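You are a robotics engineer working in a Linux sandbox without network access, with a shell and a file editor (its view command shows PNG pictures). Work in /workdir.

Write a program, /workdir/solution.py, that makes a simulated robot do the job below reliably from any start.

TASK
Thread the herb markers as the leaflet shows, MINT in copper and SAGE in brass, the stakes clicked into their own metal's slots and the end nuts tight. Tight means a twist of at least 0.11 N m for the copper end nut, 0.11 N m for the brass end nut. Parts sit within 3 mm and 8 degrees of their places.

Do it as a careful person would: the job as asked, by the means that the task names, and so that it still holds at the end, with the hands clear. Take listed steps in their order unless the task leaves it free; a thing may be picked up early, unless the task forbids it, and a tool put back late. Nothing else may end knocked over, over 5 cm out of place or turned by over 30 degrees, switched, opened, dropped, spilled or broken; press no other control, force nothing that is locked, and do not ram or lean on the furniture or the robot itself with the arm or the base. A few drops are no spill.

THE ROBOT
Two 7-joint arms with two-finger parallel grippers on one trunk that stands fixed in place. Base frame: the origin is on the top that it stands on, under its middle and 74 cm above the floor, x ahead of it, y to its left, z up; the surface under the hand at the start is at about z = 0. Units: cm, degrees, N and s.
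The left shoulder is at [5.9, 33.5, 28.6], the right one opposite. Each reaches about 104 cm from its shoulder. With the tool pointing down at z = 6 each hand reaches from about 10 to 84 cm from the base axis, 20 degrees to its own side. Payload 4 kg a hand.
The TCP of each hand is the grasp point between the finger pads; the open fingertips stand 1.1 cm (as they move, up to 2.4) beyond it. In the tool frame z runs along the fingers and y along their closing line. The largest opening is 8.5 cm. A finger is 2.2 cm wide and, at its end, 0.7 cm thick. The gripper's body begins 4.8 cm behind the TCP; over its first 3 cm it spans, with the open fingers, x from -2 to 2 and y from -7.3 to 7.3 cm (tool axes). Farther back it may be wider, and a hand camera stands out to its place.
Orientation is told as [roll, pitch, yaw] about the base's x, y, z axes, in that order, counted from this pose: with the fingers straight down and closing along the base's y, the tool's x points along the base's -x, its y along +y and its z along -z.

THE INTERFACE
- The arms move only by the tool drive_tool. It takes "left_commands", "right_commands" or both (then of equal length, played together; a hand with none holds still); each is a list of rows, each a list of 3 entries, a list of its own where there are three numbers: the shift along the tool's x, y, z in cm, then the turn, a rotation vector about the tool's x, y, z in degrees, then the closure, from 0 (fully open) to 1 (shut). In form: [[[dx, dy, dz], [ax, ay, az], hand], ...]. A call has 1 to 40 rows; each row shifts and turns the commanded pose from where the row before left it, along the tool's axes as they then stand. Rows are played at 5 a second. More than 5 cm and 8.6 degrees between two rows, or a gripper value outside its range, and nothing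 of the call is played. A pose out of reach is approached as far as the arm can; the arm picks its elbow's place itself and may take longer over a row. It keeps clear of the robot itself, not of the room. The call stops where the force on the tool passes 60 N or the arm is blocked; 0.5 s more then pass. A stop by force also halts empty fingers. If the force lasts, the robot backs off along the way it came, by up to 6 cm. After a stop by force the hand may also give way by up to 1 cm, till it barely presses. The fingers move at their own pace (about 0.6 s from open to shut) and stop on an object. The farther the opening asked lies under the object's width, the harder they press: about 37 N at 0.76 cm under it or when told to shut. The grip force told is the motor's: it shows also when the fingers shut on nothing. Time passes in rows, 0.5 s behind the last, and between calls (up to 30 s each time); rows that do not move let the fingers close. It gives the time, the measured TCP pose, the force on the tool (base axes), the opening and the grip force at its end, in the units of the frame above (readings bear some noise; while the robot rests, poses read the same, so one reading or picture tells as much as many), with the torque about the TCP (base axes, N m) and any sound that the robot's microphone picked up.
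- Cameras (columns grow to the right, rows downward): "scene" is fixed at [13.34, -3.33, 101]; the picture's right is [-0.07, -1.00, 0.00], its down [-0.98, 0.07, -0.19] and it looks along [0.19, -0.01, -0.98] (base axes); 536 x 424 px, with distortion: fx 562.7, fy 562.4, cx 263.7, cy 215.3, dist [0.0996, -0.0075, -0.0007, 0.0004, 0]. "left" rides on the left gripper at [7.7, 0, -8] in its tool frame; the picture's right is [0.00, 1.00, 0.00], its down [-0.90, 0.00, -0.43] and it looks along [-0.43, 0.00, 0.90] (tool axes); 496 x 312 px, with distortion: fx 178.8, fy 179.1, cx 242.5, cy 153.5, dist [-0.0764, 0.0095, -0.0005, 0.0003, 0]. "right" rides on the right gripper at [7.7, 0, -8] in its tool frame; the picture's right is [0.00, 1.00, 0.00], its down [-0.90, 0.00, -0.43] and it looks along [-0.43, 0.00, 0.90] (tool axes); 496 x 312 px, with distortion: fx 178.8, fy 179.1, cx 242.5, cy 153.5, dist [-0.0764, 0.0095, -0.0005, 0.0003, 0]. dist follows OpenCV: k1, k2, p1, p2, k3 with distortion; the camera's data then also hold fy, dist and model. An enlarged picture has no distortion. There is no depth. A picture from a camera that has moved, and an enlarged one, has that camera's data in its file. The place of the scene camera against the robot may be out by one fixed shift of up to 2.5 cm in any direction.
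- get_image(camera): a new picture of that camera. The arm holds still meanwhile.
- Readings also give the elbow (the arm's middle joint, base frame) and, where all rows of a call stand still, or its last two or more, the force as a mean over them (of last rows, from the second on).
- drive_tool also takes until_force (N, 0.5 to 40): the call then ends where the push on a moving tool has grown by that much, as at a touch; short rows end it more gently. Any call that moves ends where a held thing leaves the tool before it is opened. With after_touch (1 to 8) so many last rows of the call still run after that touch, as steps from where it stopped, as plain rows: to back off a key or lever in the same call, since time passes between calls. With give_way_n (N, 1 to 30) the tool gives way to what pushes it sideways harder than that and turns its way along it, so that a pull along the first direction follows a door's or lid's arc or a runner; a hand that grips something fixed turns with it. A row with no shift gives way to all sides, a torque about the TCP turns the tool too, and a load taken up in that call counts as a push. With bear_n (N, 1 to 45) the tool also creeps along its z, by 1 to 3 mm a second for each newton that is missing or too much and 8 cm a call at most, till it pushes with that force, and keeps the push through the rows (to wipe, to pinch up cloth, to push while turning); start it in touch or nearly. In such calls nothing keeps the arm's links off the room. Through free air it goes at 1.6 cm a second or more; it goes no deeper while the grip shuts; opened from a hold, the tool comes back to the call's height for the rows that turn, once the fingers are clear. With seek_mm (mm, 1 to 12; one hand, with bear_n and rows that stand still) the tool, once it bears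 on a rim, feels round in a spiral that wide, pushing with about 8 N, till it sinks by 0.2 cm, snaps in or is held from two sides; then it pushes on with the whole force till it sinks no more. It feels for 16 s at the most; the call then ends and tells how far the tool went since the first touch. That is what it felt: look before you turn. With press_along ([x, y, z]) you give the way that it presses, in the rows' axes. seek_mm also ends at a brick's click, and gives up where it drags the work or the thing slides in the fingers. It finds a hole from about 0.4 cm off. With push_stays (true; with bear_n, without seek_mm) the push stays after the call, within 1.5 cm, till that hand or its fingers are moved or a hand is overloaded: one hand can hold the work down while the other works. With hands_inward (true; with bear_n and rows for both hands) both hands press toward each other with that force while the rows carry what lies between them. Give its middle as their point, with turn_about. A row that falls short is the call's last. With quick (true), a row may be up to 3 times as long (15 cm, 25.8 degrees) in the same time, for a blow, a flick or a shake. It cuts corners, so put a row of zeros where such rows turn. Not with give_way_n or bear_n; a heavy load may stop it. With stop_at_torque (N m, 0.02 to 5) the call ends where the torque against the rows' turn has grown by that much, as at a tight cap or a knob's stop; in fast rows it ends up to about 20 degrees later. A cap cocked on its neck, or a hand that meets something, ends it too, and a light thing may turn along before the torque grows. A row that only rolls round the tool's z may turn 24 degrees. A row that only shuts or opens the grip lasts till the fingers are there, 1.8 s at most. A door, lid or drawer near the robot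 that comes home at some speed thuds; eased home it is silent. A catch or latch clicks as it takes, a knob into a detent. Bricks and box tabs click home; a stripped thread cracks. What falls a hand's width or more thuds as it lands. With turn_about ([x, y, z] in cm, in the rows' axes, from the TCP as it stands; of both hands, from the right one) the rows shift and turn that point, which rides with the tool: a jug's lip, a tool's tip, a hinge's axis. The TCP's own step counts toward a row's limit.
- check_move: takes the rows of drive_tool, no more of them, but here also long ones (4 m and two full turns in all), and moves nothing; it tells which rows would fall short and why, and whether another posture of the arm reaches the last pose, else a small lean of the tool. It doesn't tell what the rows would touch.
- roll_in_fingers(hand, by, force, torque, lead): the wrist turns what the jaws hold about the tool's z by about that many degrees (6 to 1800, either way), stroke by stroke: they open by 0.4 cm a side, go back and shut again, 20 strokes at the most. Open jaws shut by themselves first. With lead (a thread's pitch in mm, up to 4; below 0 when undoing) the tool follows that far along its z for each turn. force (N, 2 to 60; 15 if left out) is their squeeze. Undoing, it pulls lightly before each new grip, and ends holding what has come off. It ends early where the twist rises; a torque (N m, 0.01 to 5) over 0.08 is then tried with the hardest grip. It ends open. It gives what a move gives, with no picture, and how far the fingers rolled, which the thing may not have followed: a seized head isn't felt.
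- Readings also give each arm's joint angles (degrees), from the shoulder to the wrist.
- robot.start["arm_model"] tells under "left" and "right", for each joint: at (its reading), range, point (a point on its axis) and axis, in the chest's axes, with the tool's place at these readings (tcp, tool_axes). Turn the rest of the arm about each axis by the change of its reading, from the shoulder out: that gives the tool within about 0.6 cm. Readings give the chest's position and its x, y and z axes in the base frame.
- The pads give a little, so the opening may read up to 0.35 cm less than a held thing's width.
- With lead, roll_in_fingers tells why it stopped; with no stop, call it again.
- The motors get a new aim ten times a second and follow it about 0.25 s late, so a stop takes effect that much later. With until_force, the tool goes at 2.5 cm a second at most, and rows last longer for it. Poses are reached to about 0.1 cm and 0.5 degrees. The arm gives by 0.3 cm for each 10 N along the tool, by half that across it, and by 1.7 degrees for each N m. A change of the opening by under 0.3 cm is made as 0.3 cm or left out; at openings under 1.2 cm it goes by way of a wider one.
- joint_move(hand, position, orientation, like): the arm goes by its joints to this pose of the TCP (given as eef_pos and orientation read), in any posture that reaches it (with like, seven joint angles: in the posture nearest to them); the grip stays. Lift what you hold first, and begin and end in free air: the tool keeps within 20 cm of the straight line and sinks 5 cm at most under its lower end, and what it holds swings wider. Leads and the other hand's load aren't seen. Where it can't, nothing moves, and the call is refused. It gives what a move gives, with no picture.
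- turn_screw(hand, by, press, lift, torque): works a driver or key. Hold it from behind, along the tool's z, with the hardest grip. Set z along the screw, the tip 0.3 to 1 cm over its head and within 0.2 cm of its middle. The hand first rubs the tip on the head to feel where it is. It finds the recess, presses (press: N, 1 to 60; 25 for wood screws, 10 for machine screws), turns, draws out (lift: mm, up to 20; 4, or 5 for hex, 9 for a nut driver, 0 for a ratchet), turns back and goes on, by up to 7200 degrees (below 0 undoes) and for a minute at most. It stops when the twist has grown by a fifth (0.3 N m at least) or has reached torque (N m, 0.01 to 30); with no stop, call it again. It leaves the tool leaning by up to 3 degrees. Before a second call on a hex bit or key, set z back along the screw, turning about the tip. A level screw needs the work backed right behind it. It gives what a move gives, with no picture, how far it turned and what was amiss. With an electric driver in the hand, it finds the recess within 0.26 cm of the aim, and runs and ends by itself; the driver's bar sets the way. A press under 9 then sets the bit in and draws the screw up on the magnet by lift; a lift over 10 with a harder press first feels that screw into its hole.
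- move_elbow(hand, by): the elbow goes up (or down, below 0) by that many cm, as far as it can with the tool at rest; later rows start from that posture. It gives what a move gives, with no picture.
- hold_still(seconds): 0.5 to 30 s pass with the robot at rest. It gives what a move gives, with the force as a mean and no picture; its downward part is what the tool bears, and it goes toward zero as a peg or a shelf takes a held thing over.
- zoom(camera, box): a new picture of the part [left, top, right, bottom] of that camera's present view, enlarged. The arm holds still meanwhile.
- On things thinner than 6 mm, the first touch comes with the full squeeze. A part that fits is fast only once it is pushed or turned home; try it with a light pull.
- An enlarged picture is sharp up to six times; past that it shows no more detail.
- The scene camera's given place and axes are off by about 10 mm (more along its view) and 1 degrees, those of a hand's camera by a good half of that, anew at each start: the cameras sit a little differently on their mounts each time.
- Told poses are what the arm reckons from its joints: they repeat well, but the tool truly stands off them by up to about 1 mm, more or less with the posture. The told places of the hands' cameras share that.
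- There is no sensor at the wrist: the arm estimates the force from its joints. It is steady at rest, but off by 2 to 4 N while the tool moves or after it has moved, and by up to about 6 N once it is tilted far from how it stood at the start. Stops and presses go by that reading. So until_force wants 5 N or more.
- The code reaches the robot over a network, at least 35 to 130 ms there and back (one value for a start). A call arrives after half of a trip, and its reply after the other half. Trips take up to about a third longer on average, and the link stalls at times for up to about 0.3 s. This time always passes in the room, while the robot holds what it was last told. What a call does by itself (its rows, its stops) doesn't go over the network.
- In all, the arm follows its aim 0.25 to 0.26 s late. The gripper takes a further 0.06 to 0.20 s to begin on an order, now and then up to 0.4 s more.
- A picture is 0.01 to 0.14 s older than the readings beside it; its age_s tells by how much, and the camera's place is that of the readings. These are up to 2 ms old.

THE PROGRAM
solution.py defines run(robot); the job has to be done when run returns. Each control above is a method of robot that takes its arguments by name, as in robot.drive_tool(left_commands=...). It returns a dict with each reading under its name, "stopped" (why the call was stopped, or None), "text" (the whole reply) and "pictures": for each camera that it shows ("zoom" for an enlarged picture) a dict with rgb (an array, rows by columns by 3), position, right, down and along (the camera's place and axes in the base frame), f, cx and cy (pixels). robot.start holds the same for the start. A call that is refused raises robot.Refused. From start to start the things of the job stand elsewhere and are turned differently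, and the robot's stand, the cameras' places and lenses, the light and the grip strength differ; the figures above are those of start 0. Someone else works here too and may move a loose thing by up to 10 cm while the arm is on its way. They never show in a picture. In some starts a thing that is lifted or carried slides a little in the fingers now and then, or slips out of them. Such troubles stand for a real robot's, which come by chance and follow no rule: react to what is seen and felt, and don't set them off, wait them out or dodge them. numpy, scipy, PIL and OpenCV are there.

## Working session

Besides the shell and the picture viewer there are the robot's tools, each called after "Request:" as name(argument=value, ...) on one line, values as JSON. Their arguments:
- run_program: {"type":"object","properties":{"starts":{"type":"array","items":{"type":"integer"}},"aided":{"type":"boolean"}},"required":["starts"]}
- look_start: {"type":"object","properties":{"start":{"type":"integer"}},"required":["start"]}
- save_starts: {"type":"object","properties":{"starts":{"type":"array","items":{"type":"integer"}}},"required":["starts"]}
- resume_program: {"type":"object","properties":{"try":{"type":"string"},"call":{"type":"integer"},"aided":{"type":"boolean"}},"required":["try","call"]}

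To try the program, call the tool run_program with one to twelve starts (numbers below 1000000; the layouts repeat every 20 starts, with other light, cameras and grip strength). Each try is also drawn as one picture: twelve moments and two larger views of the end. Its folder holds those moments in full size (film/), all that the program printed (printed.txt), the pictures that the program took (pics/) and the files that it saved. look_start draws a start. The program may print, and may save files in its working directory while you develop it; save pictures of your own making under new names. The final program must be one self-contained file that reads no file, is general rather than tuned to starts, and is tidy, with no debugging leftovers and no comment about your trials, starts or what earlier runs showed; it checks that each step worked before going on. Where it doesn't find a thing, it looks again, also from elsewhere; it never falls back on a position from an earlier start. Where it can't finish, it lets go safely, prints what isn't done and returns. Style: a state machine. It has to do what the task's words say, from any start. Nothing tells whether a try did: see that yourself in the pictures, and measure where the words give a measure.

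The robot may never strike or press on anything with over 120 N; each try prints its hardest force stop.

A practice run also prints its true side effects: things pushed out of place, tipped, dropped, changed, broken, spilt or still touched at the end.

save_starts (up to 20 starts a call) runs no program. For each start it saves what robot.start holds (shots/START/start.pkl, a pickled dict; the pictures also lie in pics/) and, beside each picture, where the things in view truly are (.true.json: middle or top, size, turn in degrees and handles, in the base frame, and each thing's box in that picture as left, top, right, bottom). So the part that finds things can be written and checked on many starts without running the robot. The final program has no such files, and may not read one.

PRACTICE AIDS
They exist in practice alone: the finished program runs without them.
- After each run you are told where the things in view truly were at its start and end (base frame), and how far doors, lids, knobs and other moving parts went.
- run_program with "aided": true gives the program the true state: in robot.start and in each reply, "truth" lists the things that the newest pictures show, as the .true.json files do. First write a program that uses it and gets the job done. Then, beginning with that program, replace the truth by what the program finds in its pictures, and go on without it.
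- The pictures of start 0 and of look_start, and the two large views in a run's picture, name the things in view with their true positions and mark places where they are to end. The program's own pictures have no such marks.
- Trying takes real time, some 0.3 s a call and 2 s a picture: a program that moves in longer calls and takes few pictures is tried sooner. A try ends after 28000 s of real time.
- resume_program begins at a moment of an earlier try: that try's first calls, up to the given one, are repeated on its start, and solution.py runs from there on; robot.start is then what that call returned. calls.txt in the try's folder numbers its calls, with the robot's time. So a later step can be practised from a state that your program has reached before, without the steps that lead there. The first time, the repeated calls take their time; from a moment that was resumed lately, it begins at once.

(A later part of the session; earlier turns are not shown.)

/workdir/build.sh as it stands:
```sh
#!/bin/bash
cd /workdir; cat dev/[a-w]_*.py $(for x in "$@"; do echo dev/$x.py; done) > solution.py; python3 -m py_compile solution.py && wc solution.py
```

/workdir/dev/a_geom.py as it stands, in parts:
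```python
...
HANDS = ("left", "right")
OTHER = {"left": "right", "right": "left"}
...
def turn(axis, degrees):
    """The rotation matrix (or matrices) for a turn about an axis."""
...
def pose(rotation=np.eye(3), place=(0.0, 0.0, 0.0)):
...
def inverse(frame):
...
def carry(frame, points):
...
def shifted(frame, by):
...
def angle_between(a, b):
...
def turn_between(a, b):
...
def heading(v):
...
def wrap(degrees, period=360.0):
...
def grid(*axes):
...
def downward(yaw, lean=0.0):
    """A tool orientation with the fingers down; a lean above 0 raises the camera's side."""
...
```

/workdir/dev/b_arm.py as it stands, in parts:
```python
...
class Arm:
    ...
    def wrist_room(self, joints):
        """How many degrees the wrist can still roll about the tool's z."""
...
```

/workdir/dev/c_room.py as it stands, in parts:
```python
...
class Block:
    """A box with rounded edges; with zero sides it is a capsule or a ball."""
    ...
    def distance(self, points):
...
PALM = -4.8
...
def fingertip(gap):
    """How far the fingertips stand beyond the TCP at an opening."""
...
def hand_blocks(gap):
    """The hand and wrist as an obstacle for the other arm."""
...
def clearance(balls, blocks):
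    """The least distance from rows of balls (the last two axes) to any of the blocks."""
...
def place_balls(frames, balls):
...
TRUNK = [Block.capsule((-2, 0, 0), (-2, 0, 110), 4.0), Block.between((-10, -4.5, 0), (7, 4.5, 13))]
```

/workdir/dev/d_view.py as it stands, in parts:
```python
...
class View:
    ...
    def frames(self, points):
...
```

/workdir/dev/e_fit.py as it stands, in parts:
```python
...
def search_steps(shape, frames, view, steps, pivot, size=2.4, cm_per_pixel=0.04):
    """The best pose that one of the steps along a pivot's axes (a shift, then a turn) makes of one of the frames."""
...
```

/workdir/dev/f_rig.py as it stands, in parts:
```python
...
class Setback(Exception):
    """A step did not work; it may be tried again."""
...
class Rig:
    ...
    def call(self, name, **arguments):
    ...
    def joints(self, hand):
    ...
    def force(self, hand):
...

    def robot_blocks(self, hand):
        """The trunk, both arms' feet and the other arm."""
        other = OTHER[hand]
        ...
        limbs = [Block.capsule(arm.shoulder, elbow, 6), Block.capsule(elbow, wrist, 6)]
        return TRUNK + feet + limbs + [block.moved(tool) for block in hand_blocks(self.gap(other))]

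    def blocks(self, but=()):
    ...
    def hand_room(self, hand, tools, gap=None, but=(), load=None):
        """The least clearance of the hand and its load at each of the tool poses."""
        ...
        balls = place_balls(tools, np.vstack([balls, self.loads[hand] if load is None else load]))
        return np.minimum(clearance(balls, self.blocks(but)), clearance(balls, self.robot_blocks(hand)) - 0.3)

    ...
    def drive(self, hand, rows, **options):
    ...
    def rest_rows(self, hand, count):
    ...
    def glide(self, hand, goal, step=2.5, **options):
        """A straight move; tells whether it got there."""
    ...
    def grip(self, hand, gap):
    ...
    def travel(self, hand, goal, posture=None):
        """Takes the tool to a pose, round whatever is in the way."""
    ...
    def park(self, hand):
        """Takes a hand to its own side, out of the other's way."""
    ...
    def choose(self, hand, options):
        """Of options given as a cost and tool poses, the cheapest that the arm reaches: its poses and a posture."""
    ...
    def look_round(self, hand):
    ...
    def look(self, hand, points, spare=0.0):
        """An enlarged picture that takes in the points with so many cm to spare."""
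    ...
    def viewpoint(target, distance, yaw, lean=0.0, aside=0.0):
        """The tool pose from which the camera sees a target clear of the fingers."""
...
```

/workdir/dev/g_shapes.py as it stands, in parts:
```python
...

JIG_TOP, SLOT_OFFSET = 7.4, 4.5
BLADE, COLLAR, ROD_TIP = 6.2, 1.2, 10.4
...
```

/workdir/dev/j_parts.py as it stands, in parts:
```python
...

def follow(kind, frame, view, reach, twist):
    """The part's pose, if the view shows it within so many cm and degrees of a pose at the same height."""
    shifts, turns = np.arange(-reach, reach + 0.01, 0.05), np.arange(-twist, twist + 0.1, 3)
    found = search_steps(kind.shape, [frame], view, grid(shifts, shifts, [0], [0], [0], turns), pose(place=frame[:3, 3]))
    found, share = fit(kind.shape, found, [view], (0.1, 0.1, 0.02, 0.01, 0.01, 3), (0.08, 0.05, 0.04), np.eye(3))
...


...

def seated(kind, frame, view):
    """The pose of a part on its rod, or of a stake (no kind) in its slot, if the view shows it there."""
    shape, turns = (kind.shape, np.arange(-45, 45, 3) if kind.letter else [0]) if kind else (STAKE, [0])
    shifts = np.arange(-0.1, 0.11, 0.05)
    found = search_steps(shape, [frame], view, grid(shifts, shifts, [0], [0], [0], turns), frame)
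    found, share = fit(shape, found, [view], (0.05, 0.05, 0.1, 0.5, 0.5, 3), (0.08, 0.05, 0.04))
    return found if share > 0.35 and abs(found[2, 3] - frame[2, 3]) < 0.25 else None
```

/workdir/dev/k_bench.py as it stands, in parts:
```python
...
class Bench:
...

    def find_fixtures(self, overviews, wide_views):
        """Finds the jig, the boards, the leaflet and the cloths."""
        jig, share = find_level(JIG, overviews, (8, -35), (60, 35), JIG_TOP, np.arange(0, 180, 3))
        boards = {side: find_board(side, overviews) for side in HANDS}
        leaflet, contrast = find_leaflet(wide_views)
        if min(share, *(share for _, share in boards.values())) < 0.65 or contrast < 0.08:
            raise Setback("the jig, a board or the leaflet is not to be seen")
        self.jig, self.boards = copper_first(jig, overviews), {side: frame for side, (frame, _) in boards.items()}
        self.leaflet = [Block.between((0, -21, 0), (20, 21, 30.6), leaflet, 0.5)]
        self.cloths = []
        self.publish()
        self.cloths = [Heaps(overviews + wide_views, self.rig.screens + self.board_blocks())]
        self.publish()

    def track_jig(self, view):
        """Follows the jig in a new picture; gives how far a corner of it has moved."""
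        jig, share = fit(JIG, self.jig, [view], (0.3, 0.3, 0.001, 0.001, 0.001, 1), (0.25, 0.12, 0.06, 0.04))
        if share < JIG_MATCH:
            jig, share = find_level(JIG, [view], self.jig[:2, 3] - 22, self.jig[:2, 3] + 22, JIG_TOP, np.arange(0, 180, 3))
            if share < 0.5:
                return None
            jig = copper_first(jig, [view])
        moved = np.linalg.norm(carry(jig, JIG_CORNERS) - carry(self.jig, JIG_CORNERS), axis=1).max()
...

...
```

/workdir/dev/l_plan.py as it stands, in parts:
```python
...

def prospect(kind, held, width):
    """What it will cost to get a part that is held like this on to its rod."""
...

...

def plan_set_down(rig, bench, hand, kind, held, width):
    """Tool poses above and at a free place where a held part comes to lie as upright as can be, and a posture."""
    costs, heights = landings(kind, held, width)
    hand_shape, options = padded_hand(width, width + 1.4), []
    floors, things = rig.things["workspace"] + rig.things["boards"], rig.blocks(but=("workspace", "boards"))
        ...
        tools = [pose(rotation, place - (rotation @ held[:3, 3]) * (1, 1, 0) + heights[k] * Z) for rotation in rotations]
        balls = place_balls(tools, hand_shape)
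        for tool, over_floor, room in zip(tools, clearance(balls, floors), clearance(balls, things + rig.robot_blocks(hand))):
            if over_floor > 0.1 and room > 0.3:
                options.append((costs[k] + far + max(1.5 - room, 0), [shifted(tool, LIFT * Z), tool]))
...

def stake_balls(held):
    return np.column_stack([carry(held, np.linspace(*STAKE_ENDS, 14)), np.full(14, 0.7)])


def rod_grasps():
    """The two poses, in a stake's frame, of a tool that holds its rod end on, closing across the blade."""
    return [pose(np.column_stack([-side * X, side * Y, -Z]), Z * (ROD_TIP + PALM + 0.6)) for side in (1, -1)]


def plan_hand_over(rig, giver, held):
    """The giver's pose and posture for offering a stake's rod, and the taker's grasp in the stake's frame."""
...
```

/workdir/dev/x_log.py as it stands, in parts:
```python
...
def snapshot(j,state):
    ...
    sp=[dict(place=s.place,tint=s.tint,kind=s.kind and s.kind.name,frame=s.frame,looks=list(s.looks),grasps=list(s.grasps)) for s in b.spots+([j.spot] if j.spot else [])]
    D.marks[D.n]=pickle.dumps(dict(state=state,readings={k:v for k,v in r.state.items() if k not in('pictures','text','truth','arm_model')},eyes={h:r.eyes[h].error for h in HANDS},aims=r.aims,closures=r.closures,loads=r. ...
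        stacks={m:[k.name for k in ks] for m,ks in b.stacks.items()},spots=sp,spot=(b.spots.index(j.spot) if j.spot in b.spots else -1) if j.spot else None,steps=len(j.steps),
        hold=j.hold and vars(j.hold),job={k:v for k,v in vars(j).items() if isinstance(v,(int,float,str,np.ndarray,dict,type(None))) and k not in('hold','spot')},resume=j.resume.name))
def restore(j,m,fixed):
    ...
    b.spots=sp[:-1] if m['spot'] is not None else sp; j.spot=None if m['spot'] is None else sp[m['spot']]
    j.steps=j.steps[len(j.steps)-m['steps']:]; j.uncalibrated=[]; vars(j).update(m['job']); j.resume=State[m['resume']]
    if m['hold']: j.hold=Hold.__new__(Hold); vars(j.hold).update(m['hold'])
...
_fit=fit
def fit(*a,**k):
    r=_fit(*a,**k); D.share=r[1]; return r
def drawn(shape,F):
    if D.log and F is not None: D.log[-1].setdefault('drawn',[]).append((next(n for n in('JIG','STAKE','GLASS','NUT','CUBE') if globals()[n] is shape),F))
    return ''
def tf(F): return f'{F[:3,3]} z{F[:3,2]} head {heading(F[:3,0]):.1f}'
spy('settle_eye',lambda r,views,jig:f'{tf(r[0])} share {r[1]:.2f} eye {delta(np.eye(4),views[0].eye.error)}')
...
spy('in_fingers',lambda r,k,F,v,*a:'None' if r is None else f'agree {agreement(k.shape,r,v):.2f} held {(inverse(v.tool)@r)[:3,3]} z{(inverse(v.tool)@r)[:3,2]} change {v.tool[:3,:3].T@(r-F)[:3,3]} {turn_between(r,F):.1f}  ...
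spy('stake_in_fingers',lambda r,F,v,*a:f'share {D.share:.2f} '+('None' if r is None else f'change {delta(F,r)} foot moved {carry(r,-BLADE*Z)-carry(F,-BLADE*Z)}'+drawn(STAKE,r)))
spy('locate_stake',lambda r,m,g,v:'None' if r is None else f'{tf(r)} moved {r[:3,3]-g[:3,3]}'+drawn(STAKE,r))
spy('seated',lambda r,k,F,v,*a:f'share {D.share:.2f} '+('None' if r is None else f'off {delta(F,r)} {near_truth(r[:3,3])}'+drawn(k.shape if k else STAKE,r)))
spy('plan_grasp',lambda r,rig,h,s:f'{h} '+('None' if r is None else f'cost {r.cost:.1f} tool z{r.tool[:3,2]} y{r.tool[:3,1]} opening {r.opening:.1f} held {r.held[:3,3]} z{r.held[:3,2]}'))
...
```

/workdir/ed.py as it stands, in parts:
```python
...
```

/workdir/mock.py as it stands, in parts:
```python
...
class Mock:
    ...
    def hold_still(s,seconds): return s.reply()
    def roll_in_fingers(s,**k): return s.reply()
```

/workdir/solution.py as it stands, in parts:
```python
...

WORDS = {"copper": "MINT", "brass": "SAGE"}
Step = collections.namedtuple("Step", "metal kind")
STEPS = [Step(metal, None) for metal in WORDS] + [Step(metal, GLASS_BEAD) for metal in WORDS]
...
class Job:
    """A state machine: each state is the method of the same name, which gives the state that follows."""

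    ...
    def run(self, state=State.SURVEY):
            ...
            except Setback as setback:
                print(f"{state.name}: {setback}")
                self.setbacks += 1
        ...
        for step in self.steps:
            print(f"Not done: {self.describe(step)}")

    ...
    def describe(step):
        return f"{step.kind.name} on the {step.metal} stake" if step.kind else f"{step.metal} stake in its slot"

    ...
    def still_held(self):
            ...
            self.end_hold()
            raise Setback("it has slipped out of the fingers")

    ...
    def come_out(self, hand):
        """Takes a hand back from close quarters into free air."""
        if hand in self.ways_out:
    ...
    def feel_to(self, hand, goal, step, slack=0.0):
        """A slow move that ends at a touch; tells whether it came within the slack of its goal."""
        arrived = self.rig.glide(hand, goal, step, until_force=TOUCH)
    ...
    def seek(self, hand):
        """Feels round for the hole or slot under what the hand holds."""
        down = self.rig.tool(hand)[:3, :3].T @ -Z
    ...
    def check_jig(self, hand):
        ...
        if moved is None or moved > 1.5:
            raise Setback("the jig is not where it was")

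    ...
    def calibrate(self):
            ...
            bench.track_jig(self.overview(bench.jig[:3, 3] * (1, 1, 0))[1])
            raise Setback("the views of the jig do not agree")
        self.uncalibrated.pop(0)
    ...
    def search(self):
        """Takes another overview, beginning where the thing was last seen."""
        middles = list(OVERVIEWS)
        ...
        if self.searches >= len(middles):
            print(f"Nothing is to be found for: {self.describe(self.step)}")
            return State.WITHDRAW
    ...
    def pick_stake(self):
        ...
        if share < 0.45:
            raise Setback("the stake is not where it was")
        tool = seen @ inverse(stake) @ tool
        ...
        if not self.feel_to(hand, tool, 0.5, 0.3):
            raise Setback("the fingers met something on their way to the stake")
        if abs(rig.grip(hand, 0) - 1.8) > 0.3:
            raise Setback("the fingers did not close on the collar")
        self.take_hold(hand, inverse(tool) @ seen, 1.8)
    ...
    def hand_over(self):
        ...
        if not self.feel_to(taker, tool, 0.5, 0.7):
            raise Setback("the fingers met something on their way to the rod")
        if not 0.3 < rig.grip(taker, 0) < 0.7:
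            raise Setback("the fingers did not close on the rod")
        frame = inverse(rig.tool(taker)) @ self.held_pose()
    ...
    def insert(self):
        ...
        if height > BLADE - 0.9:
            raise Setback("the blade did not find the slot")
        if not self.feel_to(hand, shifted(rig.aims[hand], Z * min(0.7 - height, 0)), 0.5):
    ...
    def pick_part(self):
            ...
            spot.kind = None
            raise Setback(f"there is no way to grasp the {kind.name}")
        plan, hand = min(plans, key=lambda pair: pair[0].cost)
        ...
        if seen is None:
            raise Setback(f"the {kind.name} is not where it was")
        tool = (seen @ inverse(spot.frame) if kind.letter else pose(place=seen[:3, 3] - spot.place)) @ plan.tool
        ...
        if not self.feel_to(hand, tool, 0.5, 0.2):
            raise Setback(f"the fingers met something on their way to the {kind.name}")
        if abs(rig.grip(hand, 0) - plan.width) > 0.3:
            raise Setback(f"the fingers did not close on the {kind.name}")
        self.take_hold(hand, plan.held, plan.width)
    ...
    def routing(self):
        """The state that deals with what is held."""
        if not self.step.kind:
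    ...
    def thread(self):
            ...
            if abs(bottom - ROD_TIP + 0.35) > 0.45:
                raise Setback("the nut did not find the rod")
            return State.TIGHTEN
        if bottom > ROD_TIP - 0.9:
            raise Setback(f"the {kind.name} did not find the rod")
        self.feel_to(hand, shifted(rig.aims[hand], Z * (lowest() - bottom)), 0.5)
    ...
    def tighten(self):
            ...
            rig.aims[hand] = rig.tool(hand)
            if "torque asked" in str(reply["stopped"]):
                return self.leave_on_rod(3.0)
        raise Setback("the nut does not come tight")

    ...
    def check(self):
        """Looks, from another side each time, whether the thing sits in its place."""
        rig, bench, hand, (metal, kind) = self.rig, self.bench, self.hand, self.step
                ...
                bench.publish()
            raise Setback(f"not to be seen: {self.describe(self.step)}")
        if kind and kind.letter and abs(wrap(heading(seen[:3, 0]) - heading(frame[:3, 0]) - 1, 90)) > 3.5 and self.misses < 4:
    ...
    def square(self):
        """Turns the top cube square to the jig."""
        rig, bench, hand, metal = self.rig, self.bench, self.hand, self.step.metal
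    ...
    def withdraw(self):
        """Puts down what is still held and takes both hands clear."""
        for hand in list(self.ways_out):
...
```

```bash
cd /workdir && python3 - <<'EOF'
from ed import *
edit('l_plan','''def plan_set_down(rig, bench, hand, kind, held, width):
    """Tool poses above and at a free place where a held part comes to lie as upright as can be, and a posture."""
    costs, heights = landings(kind, held, width)
''','''def plan_set_down(rig, bench, hand, kind, held, width):
    """Tool poses above and at a free place for a part (as upright as can be) or a stake (as flat), and a posture."""
    costs, heights = landings(kind, held, width) if kind else stake_landings(held)
''','''        balls = place_balls(tools, hand_shape)
        for tool, over_floor, room in zip(tools, clearance(balls, floors), clearance(balls, things + rig.robot_blocks(hand))):
''','''        rooms = clearance(place_balls(tools, np.vstack([hand_shape, rig.loads[hand]])), things + rig.robot_blocks(hand))
        for tool, over_floor, room in zip(tools, clearance(place_balls(tools, hand_shape), floors), rooms):
''','''def prospect(''','''def stake_balls(held):
    return np.column_stack([carry(held, np.linspace(*STAKE_ENDS, 14)), np.full(14, 0.7)])


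def stake_landings(held):
    lowest = (LEANING_UPS @ stake_balls(held)[:, :3].T).min(axis=1)
    return 6 * np.abs(LEANING_UPS @ held[:3, 2]), 1.0 - lowest


def prospect(''','''def stake_balls(held):
    return np.column_stack([carry(held, np.linspace(*STAKE_ENDS, 14)), np.full(14, 0.7)])


def rod_grasps''','def rod_grasps')
edit('j_parts','''def seated(kind, frame, view):
    """The pose of a part on its rod, or of a stake (no kind) in its slot, if the view shows it there."""
    shape, turns = (kind.shape, np.arange(-45, 45, 3) if kind.letter else [0]) if kind else (STAKE, [0])
    shifts = np.arange(-0.1, 0.11, 0.05)
    found = search_steps(shape, [frame], view, grid(shifts, shifts, [0], [0], [0], turns), frame)
    found, share = fit(shape, found, [view], (0.05, 0.05, 0.1, 0.5, 0.5, 3), (0.08, 0.05, 0.04))
    return found if share > 0.35 and abs(found[2, 3] - frame[2, 3]) < 0.25 else None
''','''def on_axis(kind, frame, view):
    """The pose of a part on its rod, or of a stake (no kind) in its slot, if the view shows it at or just above a pose."""
    shape, turns = (kind.shape, np.arange(-45, 45, 3) if kind.letter else [0]) if kind else (STAKE, [0])
    shifts = (-0.05, 0, 0.05)
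    seed = search_steps(shape, [frame], view, grid(shifts, shifts, np.arange(-0.1, 0.8, 0.1), [0], [0], turns), frame)
    found, share = best_fit(shape, [seed, frame], [view], (0.03, 0.03, 0.1, 0.5, 0.5, 3), (0.08, 0.05, 0.04))
    coloured = kind is None or kind.unlike(tint_at([view], found[:3, 3])) < 6
    return found if share > 0.35 and coloured else None
''')
edit('g_shapes','JIG_TOP, SLOT_OFFSET =','WORDS = {"copper": "MINT", "brass": "SAGE"}\nJIG_TOP, SLOT_OFFSET =')
edit('x_log',"spy('stake_in_fingers',lambda r,F,v,*a:f'share {D.share:.2f} '","for n_ in('offered_stake','hanging_stake'): spy(n_,lambda r,F,v,*a:f'share {D.share:.2f} '","spy('seated'","spy('on_axis'",
'''def fit(*a,**k):
    r=_fit(*a,**k); D.share=r[1]; return r
''','''def fit(*a,**k):
    r=_fit(*a,**k); D.share=r[1]; return r
_best_fit=best_fit
def best_fit(*a,**k):
    r=_best_fit(*a,**k); D.share=r[1]; return r
''')
EOF
cat > dev/m_job.py <<'EOF'


# ---------------------------------------------------------------- the job

Step = collections.namedtuple("Step", "metal kind")
STEPS = [Step(metal, None) for metal in WORDS] + [Step(metal, GLASS_BEAD) for metal in WORDS]
STEPS += [Step(metal, CUBES[WORDS[metal][-layer]]) for layer in (1, 2, 3, 4) for metal in ("brass", "copper")]
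STEPS += [Step(metal, NUTS[metal]) for metal in WORDS]

OVERVIEWS = np.array([(30, 23, 0), (30, -23, 0), (31, 0, 0), (21, 12, 0), (21, -12, 0), (43, 14, 0), (43, -14, 0),
                      (24, 34, 0), (24, -38, 0), (42, 34, 0), (42, -38, 0)], float)
CALIBRATION_VIEWS = ((-45, 0, 7), (-135, 0, -7), (-180, 25, 0), (-225, 0, 7), (-90, -20, -7), (0, 20, 0), (45, 0, -7))
OVER_RODS = JIG_TOP + ROD_TIP + 6.5
TOUCH, HARDEST_PUSH = 6.0, 50.0
NUT_TORQUE, NUT_PITCH = 0.17, 0.8
TWIST_ALLOWANCE = 1.5
MOST_SETBACKS = 12

State = enum.Enum("State", "SURVEY CALIBRATE NEXT_STEP SEARCH FIND_STAKE PICK_STAKE HAND_OVER INSERT PRESS FIND_PART "
                           "PICK_PART SET_DOWN THREAD START_NUT TIGHTEN CHECK SQUARE RECOVER WITHDRAW END")


class Hold:
    """What the working hand holds: the thing's pose in the tool frame and its width between the pads."""

    def __init__(self, frame, width):
        self.frame, self.width = frame, width


class Job:
    """A state machine: each state is the method of the same name, which gives the state that follows."""

    def __init__(self, robot):
        self.rig = Rig(robot)
        self.bench = Bench(self.rig)
        self.steps = list(STEPS)
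        self.overviews, self.wide_views = [], list(self.rig.lenses.values())
        self.uncalibrated = list(HANDS)
        self.hand, self.hold, self.spot = HANDS[0], None, None
        self.ways_out = {}
        self.last_seen = self.on_rod = None
        self.placed = self.tight = False
        self.setbacks = self.searches = self.misses = self.checks = 0
        self.failed = State.SURVEY

    def run(self, state=State.SURVEY):
        while state is not State.END:
            try:
                state = getattr(self, state.name.lower())()
            except Setback as setback:
                print(f"{state.name}: {setback}")
                self.setbacks += 1
                self.failed = self.failed if state is State.RECOVER else state
                state = State.END if self.setbacks > MOST_SETBACKS + 3 else State.RECOVER
        for step in self.steps:
            print(f"Not done: {self.describe(step)}")

    @staticmethod
    def describe(step):
        return f"{step.kind.name} on the {step.metal} stake" if step.kind else f"{step.metal} stake in its slot"

    @property
    def step(self):
        return self.steps[0]

    @property
    def finding(self):
        return State.FIND_PART if self.step.kind else State.FIND_STAKE

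    def hand_for(self, place):
        return "left" if place[1] > self.bench.jig[1, 3] / 2 else "right"

    # --- holding

    def take_hold(self, frame, width):
        self.hold = Hold(frame, width)
        self.rig.loads[self.hand] = np.array([[*frame[:3, 3], 1.3]]) if self.step.kind else stake_balls(frame)

    def end_hold(self):
        self.rig.loads[self.hand], self.hold = NO_LOAD, None

    def held_pose(self):
        return self.rig.tool(self.hand) @ self.hold.frame

    def slipped_out(self):
        return self.rig.gap(self.hand) < 0.55 * self.hold.width

    def check_hold(self):
        if self.slipped_out():
            raise Setback("it has slipped out of the fingers")

    def measure_hold(self, leeway=0.07):
        """Looks at how a part or a hanging stake sits in the fingers; tells whether it was to be seen."""
        self.check_hold()
        frame, kind = self.held_pose(), self.step.kind
        if kind:
            found = in_fingers(kind, frame, self.rig.look(self.hand, frame[:3, 3], 2.0), leeway)
        else:
            found = hanging_stake(frame, self.rig.look(self.hand, carry(frame, np.outer((-BLADE, 2), Z)), 1.0))
        if found is not None:
            self.take_hold(inverse(self.rig.tool(self.hand)) @ found, self.hold.width)
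        return found is not None

    def carry_to(self, goal, posture):
        self.rig.travel(self.hand, goal, posture)
        self.check_hold()

    def routing(self):
        """The state that deals with what is held."""
        if self.misses >= 2:
            return State.SET_DOWN
        if not self.step.kind:
            return State.INSERT if self.hold.width < 1 else State.HAND_OVER
        return State.THREAD if readiness(self.step.kind, self.hold.frame, self.hold.width) <= 1 else State.SET_DOWN

    # --- close quarters

    def mark_way_out(self, hand, direction, goal):
        self.ways_out[hand] = (direction, goal[:3, 3] @ direction)

    def come_out(self, hand):
        """Takes a hand back from close quarters into free air."""
        if hand in self.ways_out:
            (direction, level), here = self.ways_out[hand], self.rig.aims[hand]
            self.rig.go(hand, shifted(here, direction * max(level - here[:3, 3] @ direction, 0)), 2.0)
            del self.ways_out[hand]

    def feel_to(self, hand, goal, step, slack=0.0):
        """A slow move that ends at a touch; tells whether it came within the slack of its goal."""
        arrived = self.rig.glide(hand, goal, step, until_force=TOUCH)
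        return arrived or np.linalg.norm(self.rig.tool(hand)[:3, 3] - goal[:3, 3]) < slack

    def seek(self):
        """Feels round for the hole or slot under what the hand holds."""
        rig, hand = self.rig, self.hand
        down = rig.tool(hand)[:3, :3].T @ -Z
        rig.drive(hand, rig.rest_rows(hand, 5), bear_n=8, seek_mm=4, press_along=down.tolist())
        rig.aims[hand] = rig.tool(hand)

    def leave_on_rod(self):
        """Lets go of what has been put in its place and lifts the hand off the rod."""
        self.placed, self.checks = True, 0
        self.rig.grip(self.hand, 3.0)
        self.end_hold()
        self.bench.stacks.setdefault(self.step.metal, [])
        self.bench.publish()
        self.mark_way_out(self.hand, Z, pose(place=Z * OVER_RODS))
        self.come_out(self.hand)
        return State.CHECK

    # --- looking

    def check_jig(self):
        """Looks at the jig, so that the next moves go by where it stands now."""
        moved = self.bench.track_jig(self.rig.look(self.hand, carry(self.bench.jig, JIG_CORNERS), 1.0))
        if moved is None:
            moved = self.bench.track_jig(self.rig.look_round(self.hand))
        if moved is None or moved > 1.5:
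            raise Setback("the jig is not where it was")

    def overview(self, middle):
        hand = "left" if middle[1] >= 0 else "right"
        tool = self.rig.viewpoint(middle, 45, 0, 11)
        self.rig.park(OTHER[hand])
        if self.rig.posture(hand, [tool])[0] is None or self.rig.hand_room(hand, tool)[0] < 2:
            tool = self.rig.take_vantage(hand, middle, 40, 11)[0]
        else:
            self.rig.travel(hand, tool)
        corners = grid((-21, 21), (-30, 30), [0.0]) @ turn(Z, heading(tool[:3, 0])).T
        return hand, self.rig.look(hand, middle + corners)

    def look_in_stereo(self, points, spare, shunned=()):
        first, second = self.rig.take_vantage(self.hand, np.mean(points, axis=0), 21, 0, (-7, 7), shunned)
        views = [self.rig.look(self.hand, points, spare)]
        self.rig.go(self.hand, second)
        return views + [self.rig.look(self.hand, points, spare)]

    # --- states: getting to know the bench

    def survey(self):
        for middle in OVERVIEWS[len(self.overviews):max(len(self.overviews) + 1, 3)]:
            hand, view = self.overview(middle)
            self.overviews.append(view)
            self.wide_views.append(self.rig.look_round(hand))
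        self.bench.find_fixtures(self.overviews, self.wide_views)
        return State.CALIBRATE

    def calibrate(self):
        rig, bench, hand, views = self.rig, self.bench, self.uncalibrated[0], []
        rig.park(OTHER[hand])
        for yaw, lean, aside in CALIBRATION_VIEWS:
            tool = rig.viewpoint(bench.jig[:3, 3], 20, yaw + 15 * rig.arms[hand].side + 20 * self.setbacks, lean, aside)
            if len(views) < 6 and rig.hand_room(hand, tool)[0] > 2 and rig.posture(hand, [tool])[0] is not None:
                rig.travel(hand, tool)
                views.append(rig.look(hand, carry(bench.jig, JIG_CORNERS), 1.5))
        jig, share = settle_eye(views, bench.jig) if len(views) > 3 else (None, 0)
        if share < JIG_MATCH:
            rig.eyes[hand].error = np.eye(4)
            bench.track_jig(self.overview(bench.jig[:3, 3] * (1, 1, 0))[1])
            raise Setback("the views of the jig do not agree")
        self.uncalibrated.pop(0)
        bench.jig = copper_first(jig, views)
        bench.publish()
        if self.uncalibrated:
            return State.CALIBRATE
        bench.find_surroundings(self.overviews, self.wide_views)
        for view, middle in zip(self.overviews, OVERVIEWS):
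            view.screens += rig.screens
            bench.take_in(view, middle)
        return State.NEXT_STEP

    def next_step(self):
        self.setbacks = self.searches = self.misses = 0
        self.last_seen, self.placed, self.tight = None, False, False
        return self.finding if self.steps else State.WITHDRAW

    def search(self):
        """Takes another overview, beginning where the thing was last seen."""
        middles = list(OVERVIEWS)
        if self.last_seen is not None:
            last = np.clip(self.last_seen, (20, -36, 0), (44, 32, 0))
            middles = [last] + sorted(middles, key=lambda middle: np.linalg.norm(middle - last))
        if self.searches >= len(middles):
            print(f"Nothing is to be found for: {self.describe(self.step)}")
            return State.WITHDRAW
        middle, self.searches = middles[self.searches], self.searches + 1
        view = self.overview(middle)[1]
        if view.frames(carry(self.bench.jig, JIG_CORNERS)).all():
            self.bench.track_jig(view)
        self.bench.track_boards(view)
        self.bench.take_in(view, middle)
        return self.finding

    # --- states: the stakes

    def find_stake(self):
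        metal, bench = self.step.metal, self.bench
        if metal not in bench.stakes:
            return State.SEARCH
        guess = bench.stakes[metal]
        self.hand, self.last_seen = self.hand_for(guess[:3, 3]), guess[:3, 3]
        found = locate_stake(metal, guess, self.look_in_stereo(carry(guess, STAKE_ENDS), 1.5))
        del bench.stakes[metal]
        if found is not None:
            bench.stakes[metal] = found
        bench.publish()
        return State.SEARCH if found is None else State.PICK_STAKE

    def pick_stake(self):
        rig, bench, hand, metal = self.rig, self.bench, self.hand, self.step.metal
        stake = bench.stakes[metal]
        (hover, tool, _), posture = plan_stake_grasp(rig, hand, metal, stake)
        rig.grip(hand, 3.2)
        rig.travel(hand, hover, posture)
        view = rig.look(hand, carry(stake, np.outer((-BLADE, 4), Z)), 1.0)
        seen, share = fit(STAKE, stake, [view], (0.3, 0.3, 0.02, 0.01, 0.01, 1), (0.3, 0.2, 0.1, 0.05), np.eye(3))
        if share < 0.45:
            raise Setback("the stake is not where it was")
        tool = seen @ inverse(stake) @ tool
        self.mark_way_out(hand, Z, shifted(tool, LIFT * Z))
        rig.go(hand, tool @ pose(place=-2.5 * Z))
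        if not self.feel_to(hand, tool, 0.5, 0.3):
            raise Setback("the fingers met something on their way to the stake")
        if abs(rig.grip(hand, 0) - 1.8) > 0.3:
            raise Setback("the fingers did not close on the collar")
        self.take_hold(inverse(tool) @ seen, 1.8)
        del bench.stakes[metal]
        bench.publish()
        self.come_out(hand)
        self.searches = 0
        return State.HAND_OVER

    def hand_over(self):
        """The other hand takes the stake's rod end on, so that it can hold the stake upright."""
        rig, giver, taker = self.rig, self.hand, OTHER[self.hand]
        self.check_hold()
        rig.park(taker)
        giving, posture, grasp = plan_hand_over(rig, giver, self.hold.frame)
        self.carry_to(giving, posture)
        self.misses += 1
        rig.grip(taker, 3.0)
        stake = self.held_pose()
        (before, _), posture = rig.choose(taker, [(0, [stake @ grasp @ pose(place=-9 * Z), stake @ grasp])])
        rig.travel(taker, before, posture)
        self.check_hold()
        stake = offered_stake(stake, rig.look(giver, carry(stake, np.outer((-BLADE, 2), Z)), 1.5),
                              rig.look(taker, carry(stake, STAKE_ENDS), 2.5))
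        if stake is None:
            raise Setback("the stake is not to be seen between the fingers")
        self.take_hold(inverse(rig.tool(giver)) @ stake, self.hold.width)
        tool = stake @ grasp
        rig.go(taker, tool @ pose(place=-7.5 * Z))
        self.mark_way_out(taker, -tool[:3, 2], before)
        if not self.feel_to(taker, tool, 0.5, 0.7):
            raise Setback("the fingers met something on their way to the rod")
        if not 0.3 < rig.grip(taker, 0) < 0.7:
            raise Setback("the fingers did not close on the rod")
        self.end_hold()
        self.hand, self.misses, frame = taker, 0, inverse(rig.tool(taker)) @ stake
        self.take_hold(shifted(frame, -frame[1, 3] * Y), 0.48)
        del self.ways_out[taker]
        self.mark_way_out(giver, -giving[:3, 2], giving @ pose(place=-APPROACH * Z))
        rig.grip(giver, 3.5)
        self.come_out(giver)
        return State.INSERT

    def insert(self):
        rig, bench, hand, metal = self.rig, self.bench, self.hand, self.step.metal
        rig.park(OTHER[hand])
        self.measure_hold()

        def tool_for(yaw, height):
            return bench.seat(metal) @ pose(turn(Z, yaw), Z * height) @ inverse(self.hold.frame)

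        options = [(0, [tool_for(yaw, height) for height in (BLADE + 3.5, -0.6)]) for yaw in (0, 180)]
        tools, posture = rig.choose(hand, [option for option in options
                                           if rig.hand_room(hand, option[1], load=NO_LOAD).min() > 0.5])
        yaw = 0 if tools is options[0][1] else 180
        self.carry_to(tools[0], posture)
        self.check_jig()
        self.measure_hold()
        self.mark_way_out(hand, Z, tools[0])
        self.misses += 1
        rig.go(hand, tool_for(yaw, BLADE + 1.2))
        self.measure_hold()
        rig.go(hand, tool_for(yaw, BLADE + 0.6))
        rig.sounds = ""
        if not self.feel_to(hand, tool_for(yaw, BLADE - 1.2), 0.2):
            self.seek()
        self.check_hold()
        if self.held_pose()[2, 3] - JIG_TOP > BLADE - 0.9:
            raise Setback("the blade did not find the slot")
        return State.PRESS

    def press(self):
        """Slides the blade down its slot and pushes till it clicks."""
        rig, hand = self.rig, self.hand
        self.placed = True
        spare = self.held_pose()[2, 3] - JIG_TOP - 0.7
        if spare > 0 and not self.feel_to(hand, shifted(rig.aims[hand], -spare * Z), 0.5, 0.3):
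            self.seek()
        aim = rig.aims[hand]
        for _ in range(30):
            clicked, aim = "snap" in rig.sounds or "click" in rig.sounds, shifted(aim, -0.3 * Z)
            rig.glide(hand, aim, 0.15)
            if clicked or rig.state["stopped"] or rig.force(hand)[2] > HARDEST_PUSH:
                break
            rig.aims[hand] = aim
        if not rig.state["stopped"]:
            rig.aims[hand] = aim
            rig.glide(hand, rig.tool(hand))
        return self.leave_on_rod()

    # --- states: the small parts

    def find_part(self):
        spot = self.bench.likeliest(self.step.kind, self.searches / 4)
        if spot is None:
            return State.SEARCH
        self.spot, self.hand = spot, self.hand_for(spot.place)
        if spot.kind:
            return State.PICK_PART
        spot.looks.append(self.rig.tool(self.hand))
        views = self.look_in_stereo([spot.place], 2.0, spot.looks[:-1])
        spot.looks[-1] = views[0].tool
        self.bench.identify(spot, views)
        if spot.kind is None and not self.searches:
            self.last_seen = spot.place
            return State.SEARCH
        return State.FIND_PART

    def pick_part(self):
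        rig, spot, kind = self.rig, self.spot, self.step.kind
        self.last_seen, self.searches, plans = spot.place, 0, []
        for hand in (self.hand, OTHER[self.hand]):
            if not plans or plans[0][0].cost > 11:
                rig.park(OTHER[hand])
                plans += [(plan, hand) for plan in [plan_grasp(rig, hand, spot)] if plan]
        spot.kind, spot.looks = None, []
        if not plans:
            raise Setback(f"there is no way to grasp the {kind.name}")
        plan, hand = min(plans, key=lambda pair: pair[0].cost)
        self.hand = hand
        spot.grasps.append(plan.tool)
        rig.park(OTHER[hand])
        rig.grip(hand, plan.opening)
        rig.travel(hand, plan.hover, plan.posture)
        seen = follow(kind, spot.frame, rig.look(hand, spot.place, 2.2))
        if seen is None:
            raise Setback(f"the {kind.name} is not where it was")
        tool = (seen @ inverse(spot.frame) if kind.letter else pose(place=seen[:3, 3] - spot.place)) @ plan.tool
        self.mark_way_out(hand, Z, shifted(tool, LIFT * Z))
        rig.go(hand, tool @ pose(place=-2.4 * Z))
        if not self.feel_to(hand, tool, 0.5, 0.2):
            raise Setback(f"the fingers met something on their way to the {kind.name}")
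        if abs(rig.grip(hand, 0) - plan.width) > 0.3:
            raise Setback(f"the fingers did not close on the {kind.name}")
        self.take_hold(plan.held, plan.width)
        self.bench.remove(spot)
        self.measure_hold(0.4)
        self.come_out(hand)
        return self.routing()

    def put_down(self):
        rig, hand, kind = self.rig, self.hand, self.step.kind
        for _ in range(3):
            held = self.hold.frame
            (above, tool), posture = plan_set_down(rig, self.bench, hand, kind, held, self.hold.width)
            self.carry_to(above, posture)
            if kind:
                self.measure_hold()
            if np.linalg.norm((held - self.hold.frame)[:3, 3]) < 0.15 and turn_between(held, self.hold.frame) < 6:
                break
        self.mark_way_out(hand, Z, above)
        rig.go(hand, shifted(tool, 2 * Z))
        self.feel_to(hand, tool, 0.4)
        self.last_seen = self.held_pose()[:3, 3]
        rig.grip(hand, self.hold.width + 1.4)
        self.end_hold()
        self.come_out(hand)

    def set_down(self):
        """Puts the thing on the table, to take it anew with a better grasp."""
        self.put_down()
        kind, self.misses = self.step.kind, 0
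        if kind:
            self.bench.add(Spot(self.last_seen, turn(Z, kind.hue)[:2, 0] * kind.strength))
        self.setbacks += 0.5
        return self.finding if self.setbacks < MOST_SETBACKS else State.WITHDRAW

    def thread(self):
        rig, bench, hand, (metal, kind) = self.rig, self.bench, self.hand, self.step
        rig.park(OTHER[hand])

        def tool_for(yaw, bottom):
            part = bench.seat(metal) @ pose(turn(Z, yaw + TWIST_ALLOWANCE), Z * (bottom + kind.half))
            return part @ inverse(kind.righted(self.hold.frame, -Z))

        def lowest():
            return max(bench.stack_height(metal) + 0.1, ROD_TIP + PALM + 0.35 - self.hold.frame[2, 3] - kind.half)

        options, yaws = [], range(0, 360, 90 if kind.letter else 30)
        for yaw in yaws:
            tools = [tool_for(yaw, bottom) for bottom in (ROD_TIP + 3, lowest())]
            room = rig.hand_room(hand, tools, 3.0, but=(metal,), load=NO_LOAD).min()
            cost = max(2 - room, 0) if room > 0.3 else np.inf
            if kind.shape is NUT:
                posture = rig.posture(hand, tools)[0]
                cost += np.inf if posture is None else 4 - rig.arms[hand].wrist_room(posture) / 90
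            options.append((cost, tools))
        tools, posture = rig.choose(hand, options)
        yaw = next(yaw for yaw, option in zip(yaws, options) if option[1] is tools)
        self.carry_to(tools[0], posture)
        self.check_jig()
        self.measure_hold()
        if self.routing() is not State.THREAD:
            return self.routing()
        self.mark_way_out(hand, Z, tools[0])
        self.misses += 1
        rig.go(hand, tool_for(yaw, ROD_TIP + 0.5))
        if not self.feel_to(hand, tool_for(yaw, ROD_TIP - 1.2), 0.2):
            self.seek()
        self.check_hold()
        bottom = self.held_pose()[2, 3] - kind.half - JIG_TOP
        if kind.shape is NUT:
            if abs(bottom - ROD_TIP + 0.35) > 0.45:
                raise Setback("the nut did not find the rod")
            return State.START_NUT
        if bottom > ROD_TIP - 0.9:
            raise Setback(f"the {kind.name} did not find the rod")
        self.feel_to(hand, shifted(rig.aims[hand], Z * (lowest() - bottom)), 0.5)
        return self.leave_on_rod()

    def start_nut(self):
        """Gives the nut its first turn without letting go of it."""
        rig, hand = self.rig, self.hand
        self.placed = True
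        down = rig.tool(hand)[:3, :3].T @ -Z
        count = int(np.clip((rig.arms[hand].wrist_room(rig.joints(hand)) - 15) // 8, 1, 40))
        rig.drive(hand, [[[0.0] * 3, (8 * down).tolist(), 1.0]] * count, turn_about=self.hold.frame[:3, 3].tolist(),
                  bear_n=5, press_along=down.tolist())
        rig.aims[hand] = rig.tool(hand)
        return self.leave_on_rod()

    def come_round(self, yaws, height, twists):
        """Lowers the open fingers round the top part of the stack, at a yaw from which the hand can twist so far."""
        rig, hand, metal, options = self.rig, self.hand, self.step.metal, []
        place = self.bench.seat(metal)[:2, 3]
        for yaw in yaws:
            tools = [pose(downward(yaw), (*place, OVER_RODS))]
            tools += [pose(downward(yaw + twist), (*place, height)) for twist in (0, *twists)]
            if rig.hand_room(hand, tools, 3.4, but=(metal,)).min() > 0.3:
                options.append((0, tools))
        (above, around, *_), posture = rig.choose(hand, options)
        rig.grip(hand, 3.4)
        rig.travel(hand, above, posture)
        self.check_jig()
        around[:2, 3] = self.bench.seat(metal)[:2, 3]
        self.mark_way_out(hand, Z, above)
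        if not self.feel_to(hand, around, 0.5, 0.3):
            raise Setback("the fingers met something on their way down the stake")

    def tighten(self):
        rig, hand = self.rig, self.hand
        lowest = JIG_TOP + self.bench.stack_height(self.step.metal) + 0.3 + fingertip(1.7)
        self.come_round(range(0, 360, 30), max(lowest, self.on_rod[2, 3] - 0.6 + fingertip(1.7)), (-45, 45))
        for _ in range(5):
            lead = NUT_PITCH if rig.tool(hand)[2, 3] > lowest else NUT_PITCH / 8
            reply = rig.call("roll_in_fingers", hand=hand, by=720, force=15, torque=NUT_TORQUE, lead=lead)
            rig.aims[hand] = rig.tool(hand)
            if "torque asked" in str(reply["stopped"]):
                self.tight = True
                return self.leave_on_rod()
        raise Setback("the nut does not come tight")

    def square(self):
        """Turns the top cube square to the jig."""
        rig, hand, cube = self.rig, self.hand, self.on_rod
        self.misses += 1
        twist = wrap(heading(self.bench.jig[:3, 0]) + TWIST_ALLOWANCE - heading(cube[:3, 0]), 90)
        height = max(cube[2, 3] + fingertip(1.8) - 0.5, JIG_TOP + ROD_TIP + PALM + 0.35)
        self.come_round(heading(cube[:3, 0]) + np.arange(0, 360, 90), height, [twist])
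        rig.grip(hand, 1.6)
        rig.go(hand, rig.aims[hand] @ pose(turn(Z, -twist)))
        return self.leave_on_rod()

    def check(self):
        """Looks, from another side each time, whether the thing sits in its place."""
        rig, bench, hand, (metal, kind) = self.rig, self.bench, self.hand, self.step
        self.checks += 1
        in_stack = pose(place=Z * (bench.stack_height(metal) + kind.half if kind else 0))
        here, aside = rig.aims[hand], rig.aims[hand] @ pose(place=6 * X)
        if self.checks == 1 and rig.hand_room(hand, aside)[0] > 1.5 and rig.posture(hand, [here, aside])[0] is not None:
            rig.go(hand, aside)
        else:
            rig.take_vantage(hand, (bench.seat(metal) @ in_stack)[:3, 3] + Z, 24, -25, shunned=[here])
        bench.track_jig(rig.look(hand, carry(bench.jig, JIG_CORNERS), 1.0))
        place = bench.seat(metal) @ in_stack
        view = rig.look(hand, place[:3, 3], 2.5)
        view.screens = [screen for screen in view.screens if screen not in rig.things.get(metal, [])]
        self.on_rod = on_axis(kind, place, view)
        if self.on_rod is not None and kind in NUTS.values() and not self.tight:
            return State.TIGHTEN
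        if self.on_rod is None or abs(self.on_rod[2, 3] - place[2, 3]) > 0.25:
            if self.checks < 4:
                return State.CHECK
            self.placed = self.tight = False
            if not kind:
                bench.stacks.pop(metal, None)
                bench.publish()
            raise Setback(f"not to be seen: {self.describe(self.step)}")
        askew = abs(wrap(heading(self.on_rod[:3, 0]) - heading(place[:3, 0]) - 1, 90))
        if kind and kind.letter and askew > 3.5 and self.misses < 4:
            return State.SQUARE
        if kind:
            bench.stacks[metal].append(kind)
            bench.publish()
        self.steps.pop(0)
        return State.NEXT_STEP

    # --- states: when something has gone wrong, and the end

    def recover(self):
        rig = self.rig
        if self.hold and (self.placed or self.slipped_out()):
            self.last_seen, self.searches = self.held_pose()[:3, 3], 0
            self.end_hold()
        for hand in list(self.ways_out):
            rig.aims[hand] = rig.tool(hand)
            if rig.gap(hand) < 2.4 and not (self.hold and self.hand == hand):
                rig.grip(hand, 2.8)
            self.come_out(hand)
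        if self.setbacks >= MOST_SETBACKS or not self.steps:
            return State.WITHDRAW
        if self.uncalibrated:
            return self.failed
        if self.hold:
            return self.routing()
        if self.placed:
            self.checks = max(self.checks, 1)
            return State.CHECK
        return State.SEARCH

    def withdraw(self):
        """Puts down what is still held and takes both hands clear."""
        if self.hold:
            self.put_down()
        for hand in HANDS:
            self.rig.park(hand)
        return State.END


def run(robot):
    Job(robot).run()
EOF
python3 - <<'EOF'
from ed import *
edit('j_parts','''def follow(kind, frame, view, reach, twist):
    """The part's pose, if the view shows it within so many cm and degrees of a pose at the same height."""
    shifts, turns = np.arange(-reach, reach + 0.01, 0.05), np.arange(-twist, twist + 0.1, 3)
''','''def follow(kind, frame, view):
    """The part's pose, if the view shows it close to a pose and at the same height."""
    shifts, turns = np.arange(-0.5, 0.51, 0.05), np.arange(-6, 7, 3) if kind.letter else [0]
''')
between('k_bench','    def find_fixtures(','    def track_jig(','''    def find_fixtures(self, overviews, wide_views):
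        jig, share = find_level(JIG, overviews, (8, -35), (60, 35), JIG_TOP, np.arange(0, 180, 3))
        if share < 0.65:
            raise Setback("the jig is not to be seen")
        self.jig = copper_first(jig, overviews)
        if not self.find_surroundings(overviews, wide_views):
            raise Setback("a board or the leaflet is not to be seen")

    def find_surroundings(self, overviews, wide_views):
        """Finds the boards, the leaflet and the cloths; tells whether they were to be seen."""
        boards = {side: find_board(side, overviews) for side in HANDS}
        leaflet, contrast = find_leaflet(wide_views)
        if min(share for _, share in boards.values()) < 0.6 or contrast < 0.08:
            return False
        self.boards = {side: frame for side, (frame, _) in boards.items()}
        self.leaflet = [Block.between((0, -21, 0), (20, 21, 30.6), leaflet, 0.5)]
        self.publish()
        self.cloths = [Heaps(overviews + wide_views, self.rig.screens + self.board_blocks())]
        self.publish()
        return True

''')
edit('f_rig','''        return TRUNK + feet + limbs + [block.moved(tool) for block in hand_blocks(self.gap(other))]
''','''        load = [Block(pose(place=ball[:3]), (0, 0, 0), ball[3]) for ball in self.loads[other]]
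        return TRUNK + feet + limbs + [block.moved(tool) for block in hand_blocks(self.gap(other)) + load * with_load]
''','''    def robot_blocks(self, hand):
        """The trunk, both arms' feet and the other arm."""''','''    def robot_blocks(self, hand, with_load=False):
        """The trunk, both arms' feet and the other arm."""''','clearance(balls, self.robot_blocks(hand)) - 0.3','clearance(balls, self.robot_blocks(hand, True)) - 0.3')
edit('x_log',"resume=j.resume.name","failed=j.failed.name","j.resume=State[m['resume']]","j.failed=State[m['failed']]",
"    D.marks[D.n]=pickle","    if D.n not in D.marks or state not in('RECOVER','WITHDRAW'): D.marks[D.n]=pickle")
EOF
cat > t24.py <<'EOF'
from lib import *
import time,sys
D=loadall(); rng=np.random.default_rng(0); R=pickle.load(open('data/scene.pkl','rb')); M=[]
L=dict(red='M',yellow='I',pink='N',teal='T',purple='S',orange='A',green='G',blue='E',white='O',grey='R')
t0=time.time(); n=0
_r=read_cube
def read_cube(*a):
    r=_r(*a); ms.append(round(r[2],2)); return r
def floors(s,p):
    dd=min(Block.between((-a,-b,-9),(a,b,9),R[s]['B'][h]).distance(p) for h,(a,b) in BOARD_HALVES.items())
    return [0] if dd>1.7 else [.8] if dd<-.6 else [0,.8]
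O=[]
for s,d in D.items():
    if s%2!=int(sys.argv[1]): continue
    for k,t in parts_of(d).items():
        if k not in d['views']: continue
        vs=d['views'][k]; c=np.array(t['centre']); p=c+rng.normal(0,.25,3); n+=1; ms=[]
        r=recognise(vs,p,tint_at(d['views']['survey'][int(c[1]<0):][:1],c+rng.normal(0,.1,3)),floors(s,p))
        want=L[k.split()[0]]+' bead' if 'letter' in k else 'glass bead' if 'glass' in k else k
        (M if 'letter' in k else O).append(max(ms))
        if r is None: print(s,k,t['tilt'],'NONE',ms); continue
        kind,F,level=r; a=angle_between(F[:3,2],Z); tt=t['tilt']
        if kind.reversible: a,tt=min(a,180-a),min(tt,180-tt)
        if kind.name!=want or abs(a-tt)>6 or np.linalg.norm((F[:3,3]-c)*(1,1,.5))>.3: print(s,k,t['tilt'],round(a),F[:3,3]-c,kind.name,ms)
print((time.time()-t0)/n,sorted(M)[:8],sorted(O)[-8:])
EOF
./build.sh x_log; python3 t30.py | grep -v "unused local"; python3 t31.py | tail -14; (OMP_NUM_THREADS=1 python3 t24.py 0 & OMP_NUM_THREADS=1 python3 t24.py 1; wait)
```

```text
  2317  13949 118253 solution.py
unused globals ['Step', '_', 'pattern', 'run']
['[20.85 28.39  0.85] z[0. 0. 1.] head 76.5', '[20.85 28.45  0.85] z[0. 0. 1.] head 0.0', '[20.79 28.03  0.85] z[0. 0. 1.] head 81.0']
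N [20.86 28.37  0.95] z[ 0.98 -0.18  0.  ] head 0.0 0.7935555793026539 1.2615028850098131 [ 0.43 -0.23]
2 0.22 0.83
3 0.2 0.79
4 0.14 0.04
2 0.22 0.92
4 0.21 0.17
['[20.91 28.27  0.85] z[0. 0. 1.] head 81.0', '[20.85 28.27  0.85] z[0. 0. 1.] head 0.0', '[20.97 28.63  0.85] z[0. 0. 1.] head 81.0']
N [20.95 28.38  0.98] z[-0.98  0.19  0.  ] head 0.0 0.8447581612419294 0.9116269125522034 [ 0.39 -0.24]
0 0.22 0.83
1 0.14 0.59
5 0.2 0.33
0 0.22 0.86
1 0.21 0.77Traceback (most recent call last):
  File "/workdir/t24.py", line 20, in <module>
    (M if 'letter' in k else O).append(max(ms))
                                       ~~~^^^^
ValueError: max() iterable argument is empty
Traceback (most recent call last):
  File "/workdir/t24.py", line 20, in <module>
    (M if 'letter' in k else O).append(max(ms))
                                       ~~~^^^^
ValueError: max() iterable argument is empty
```

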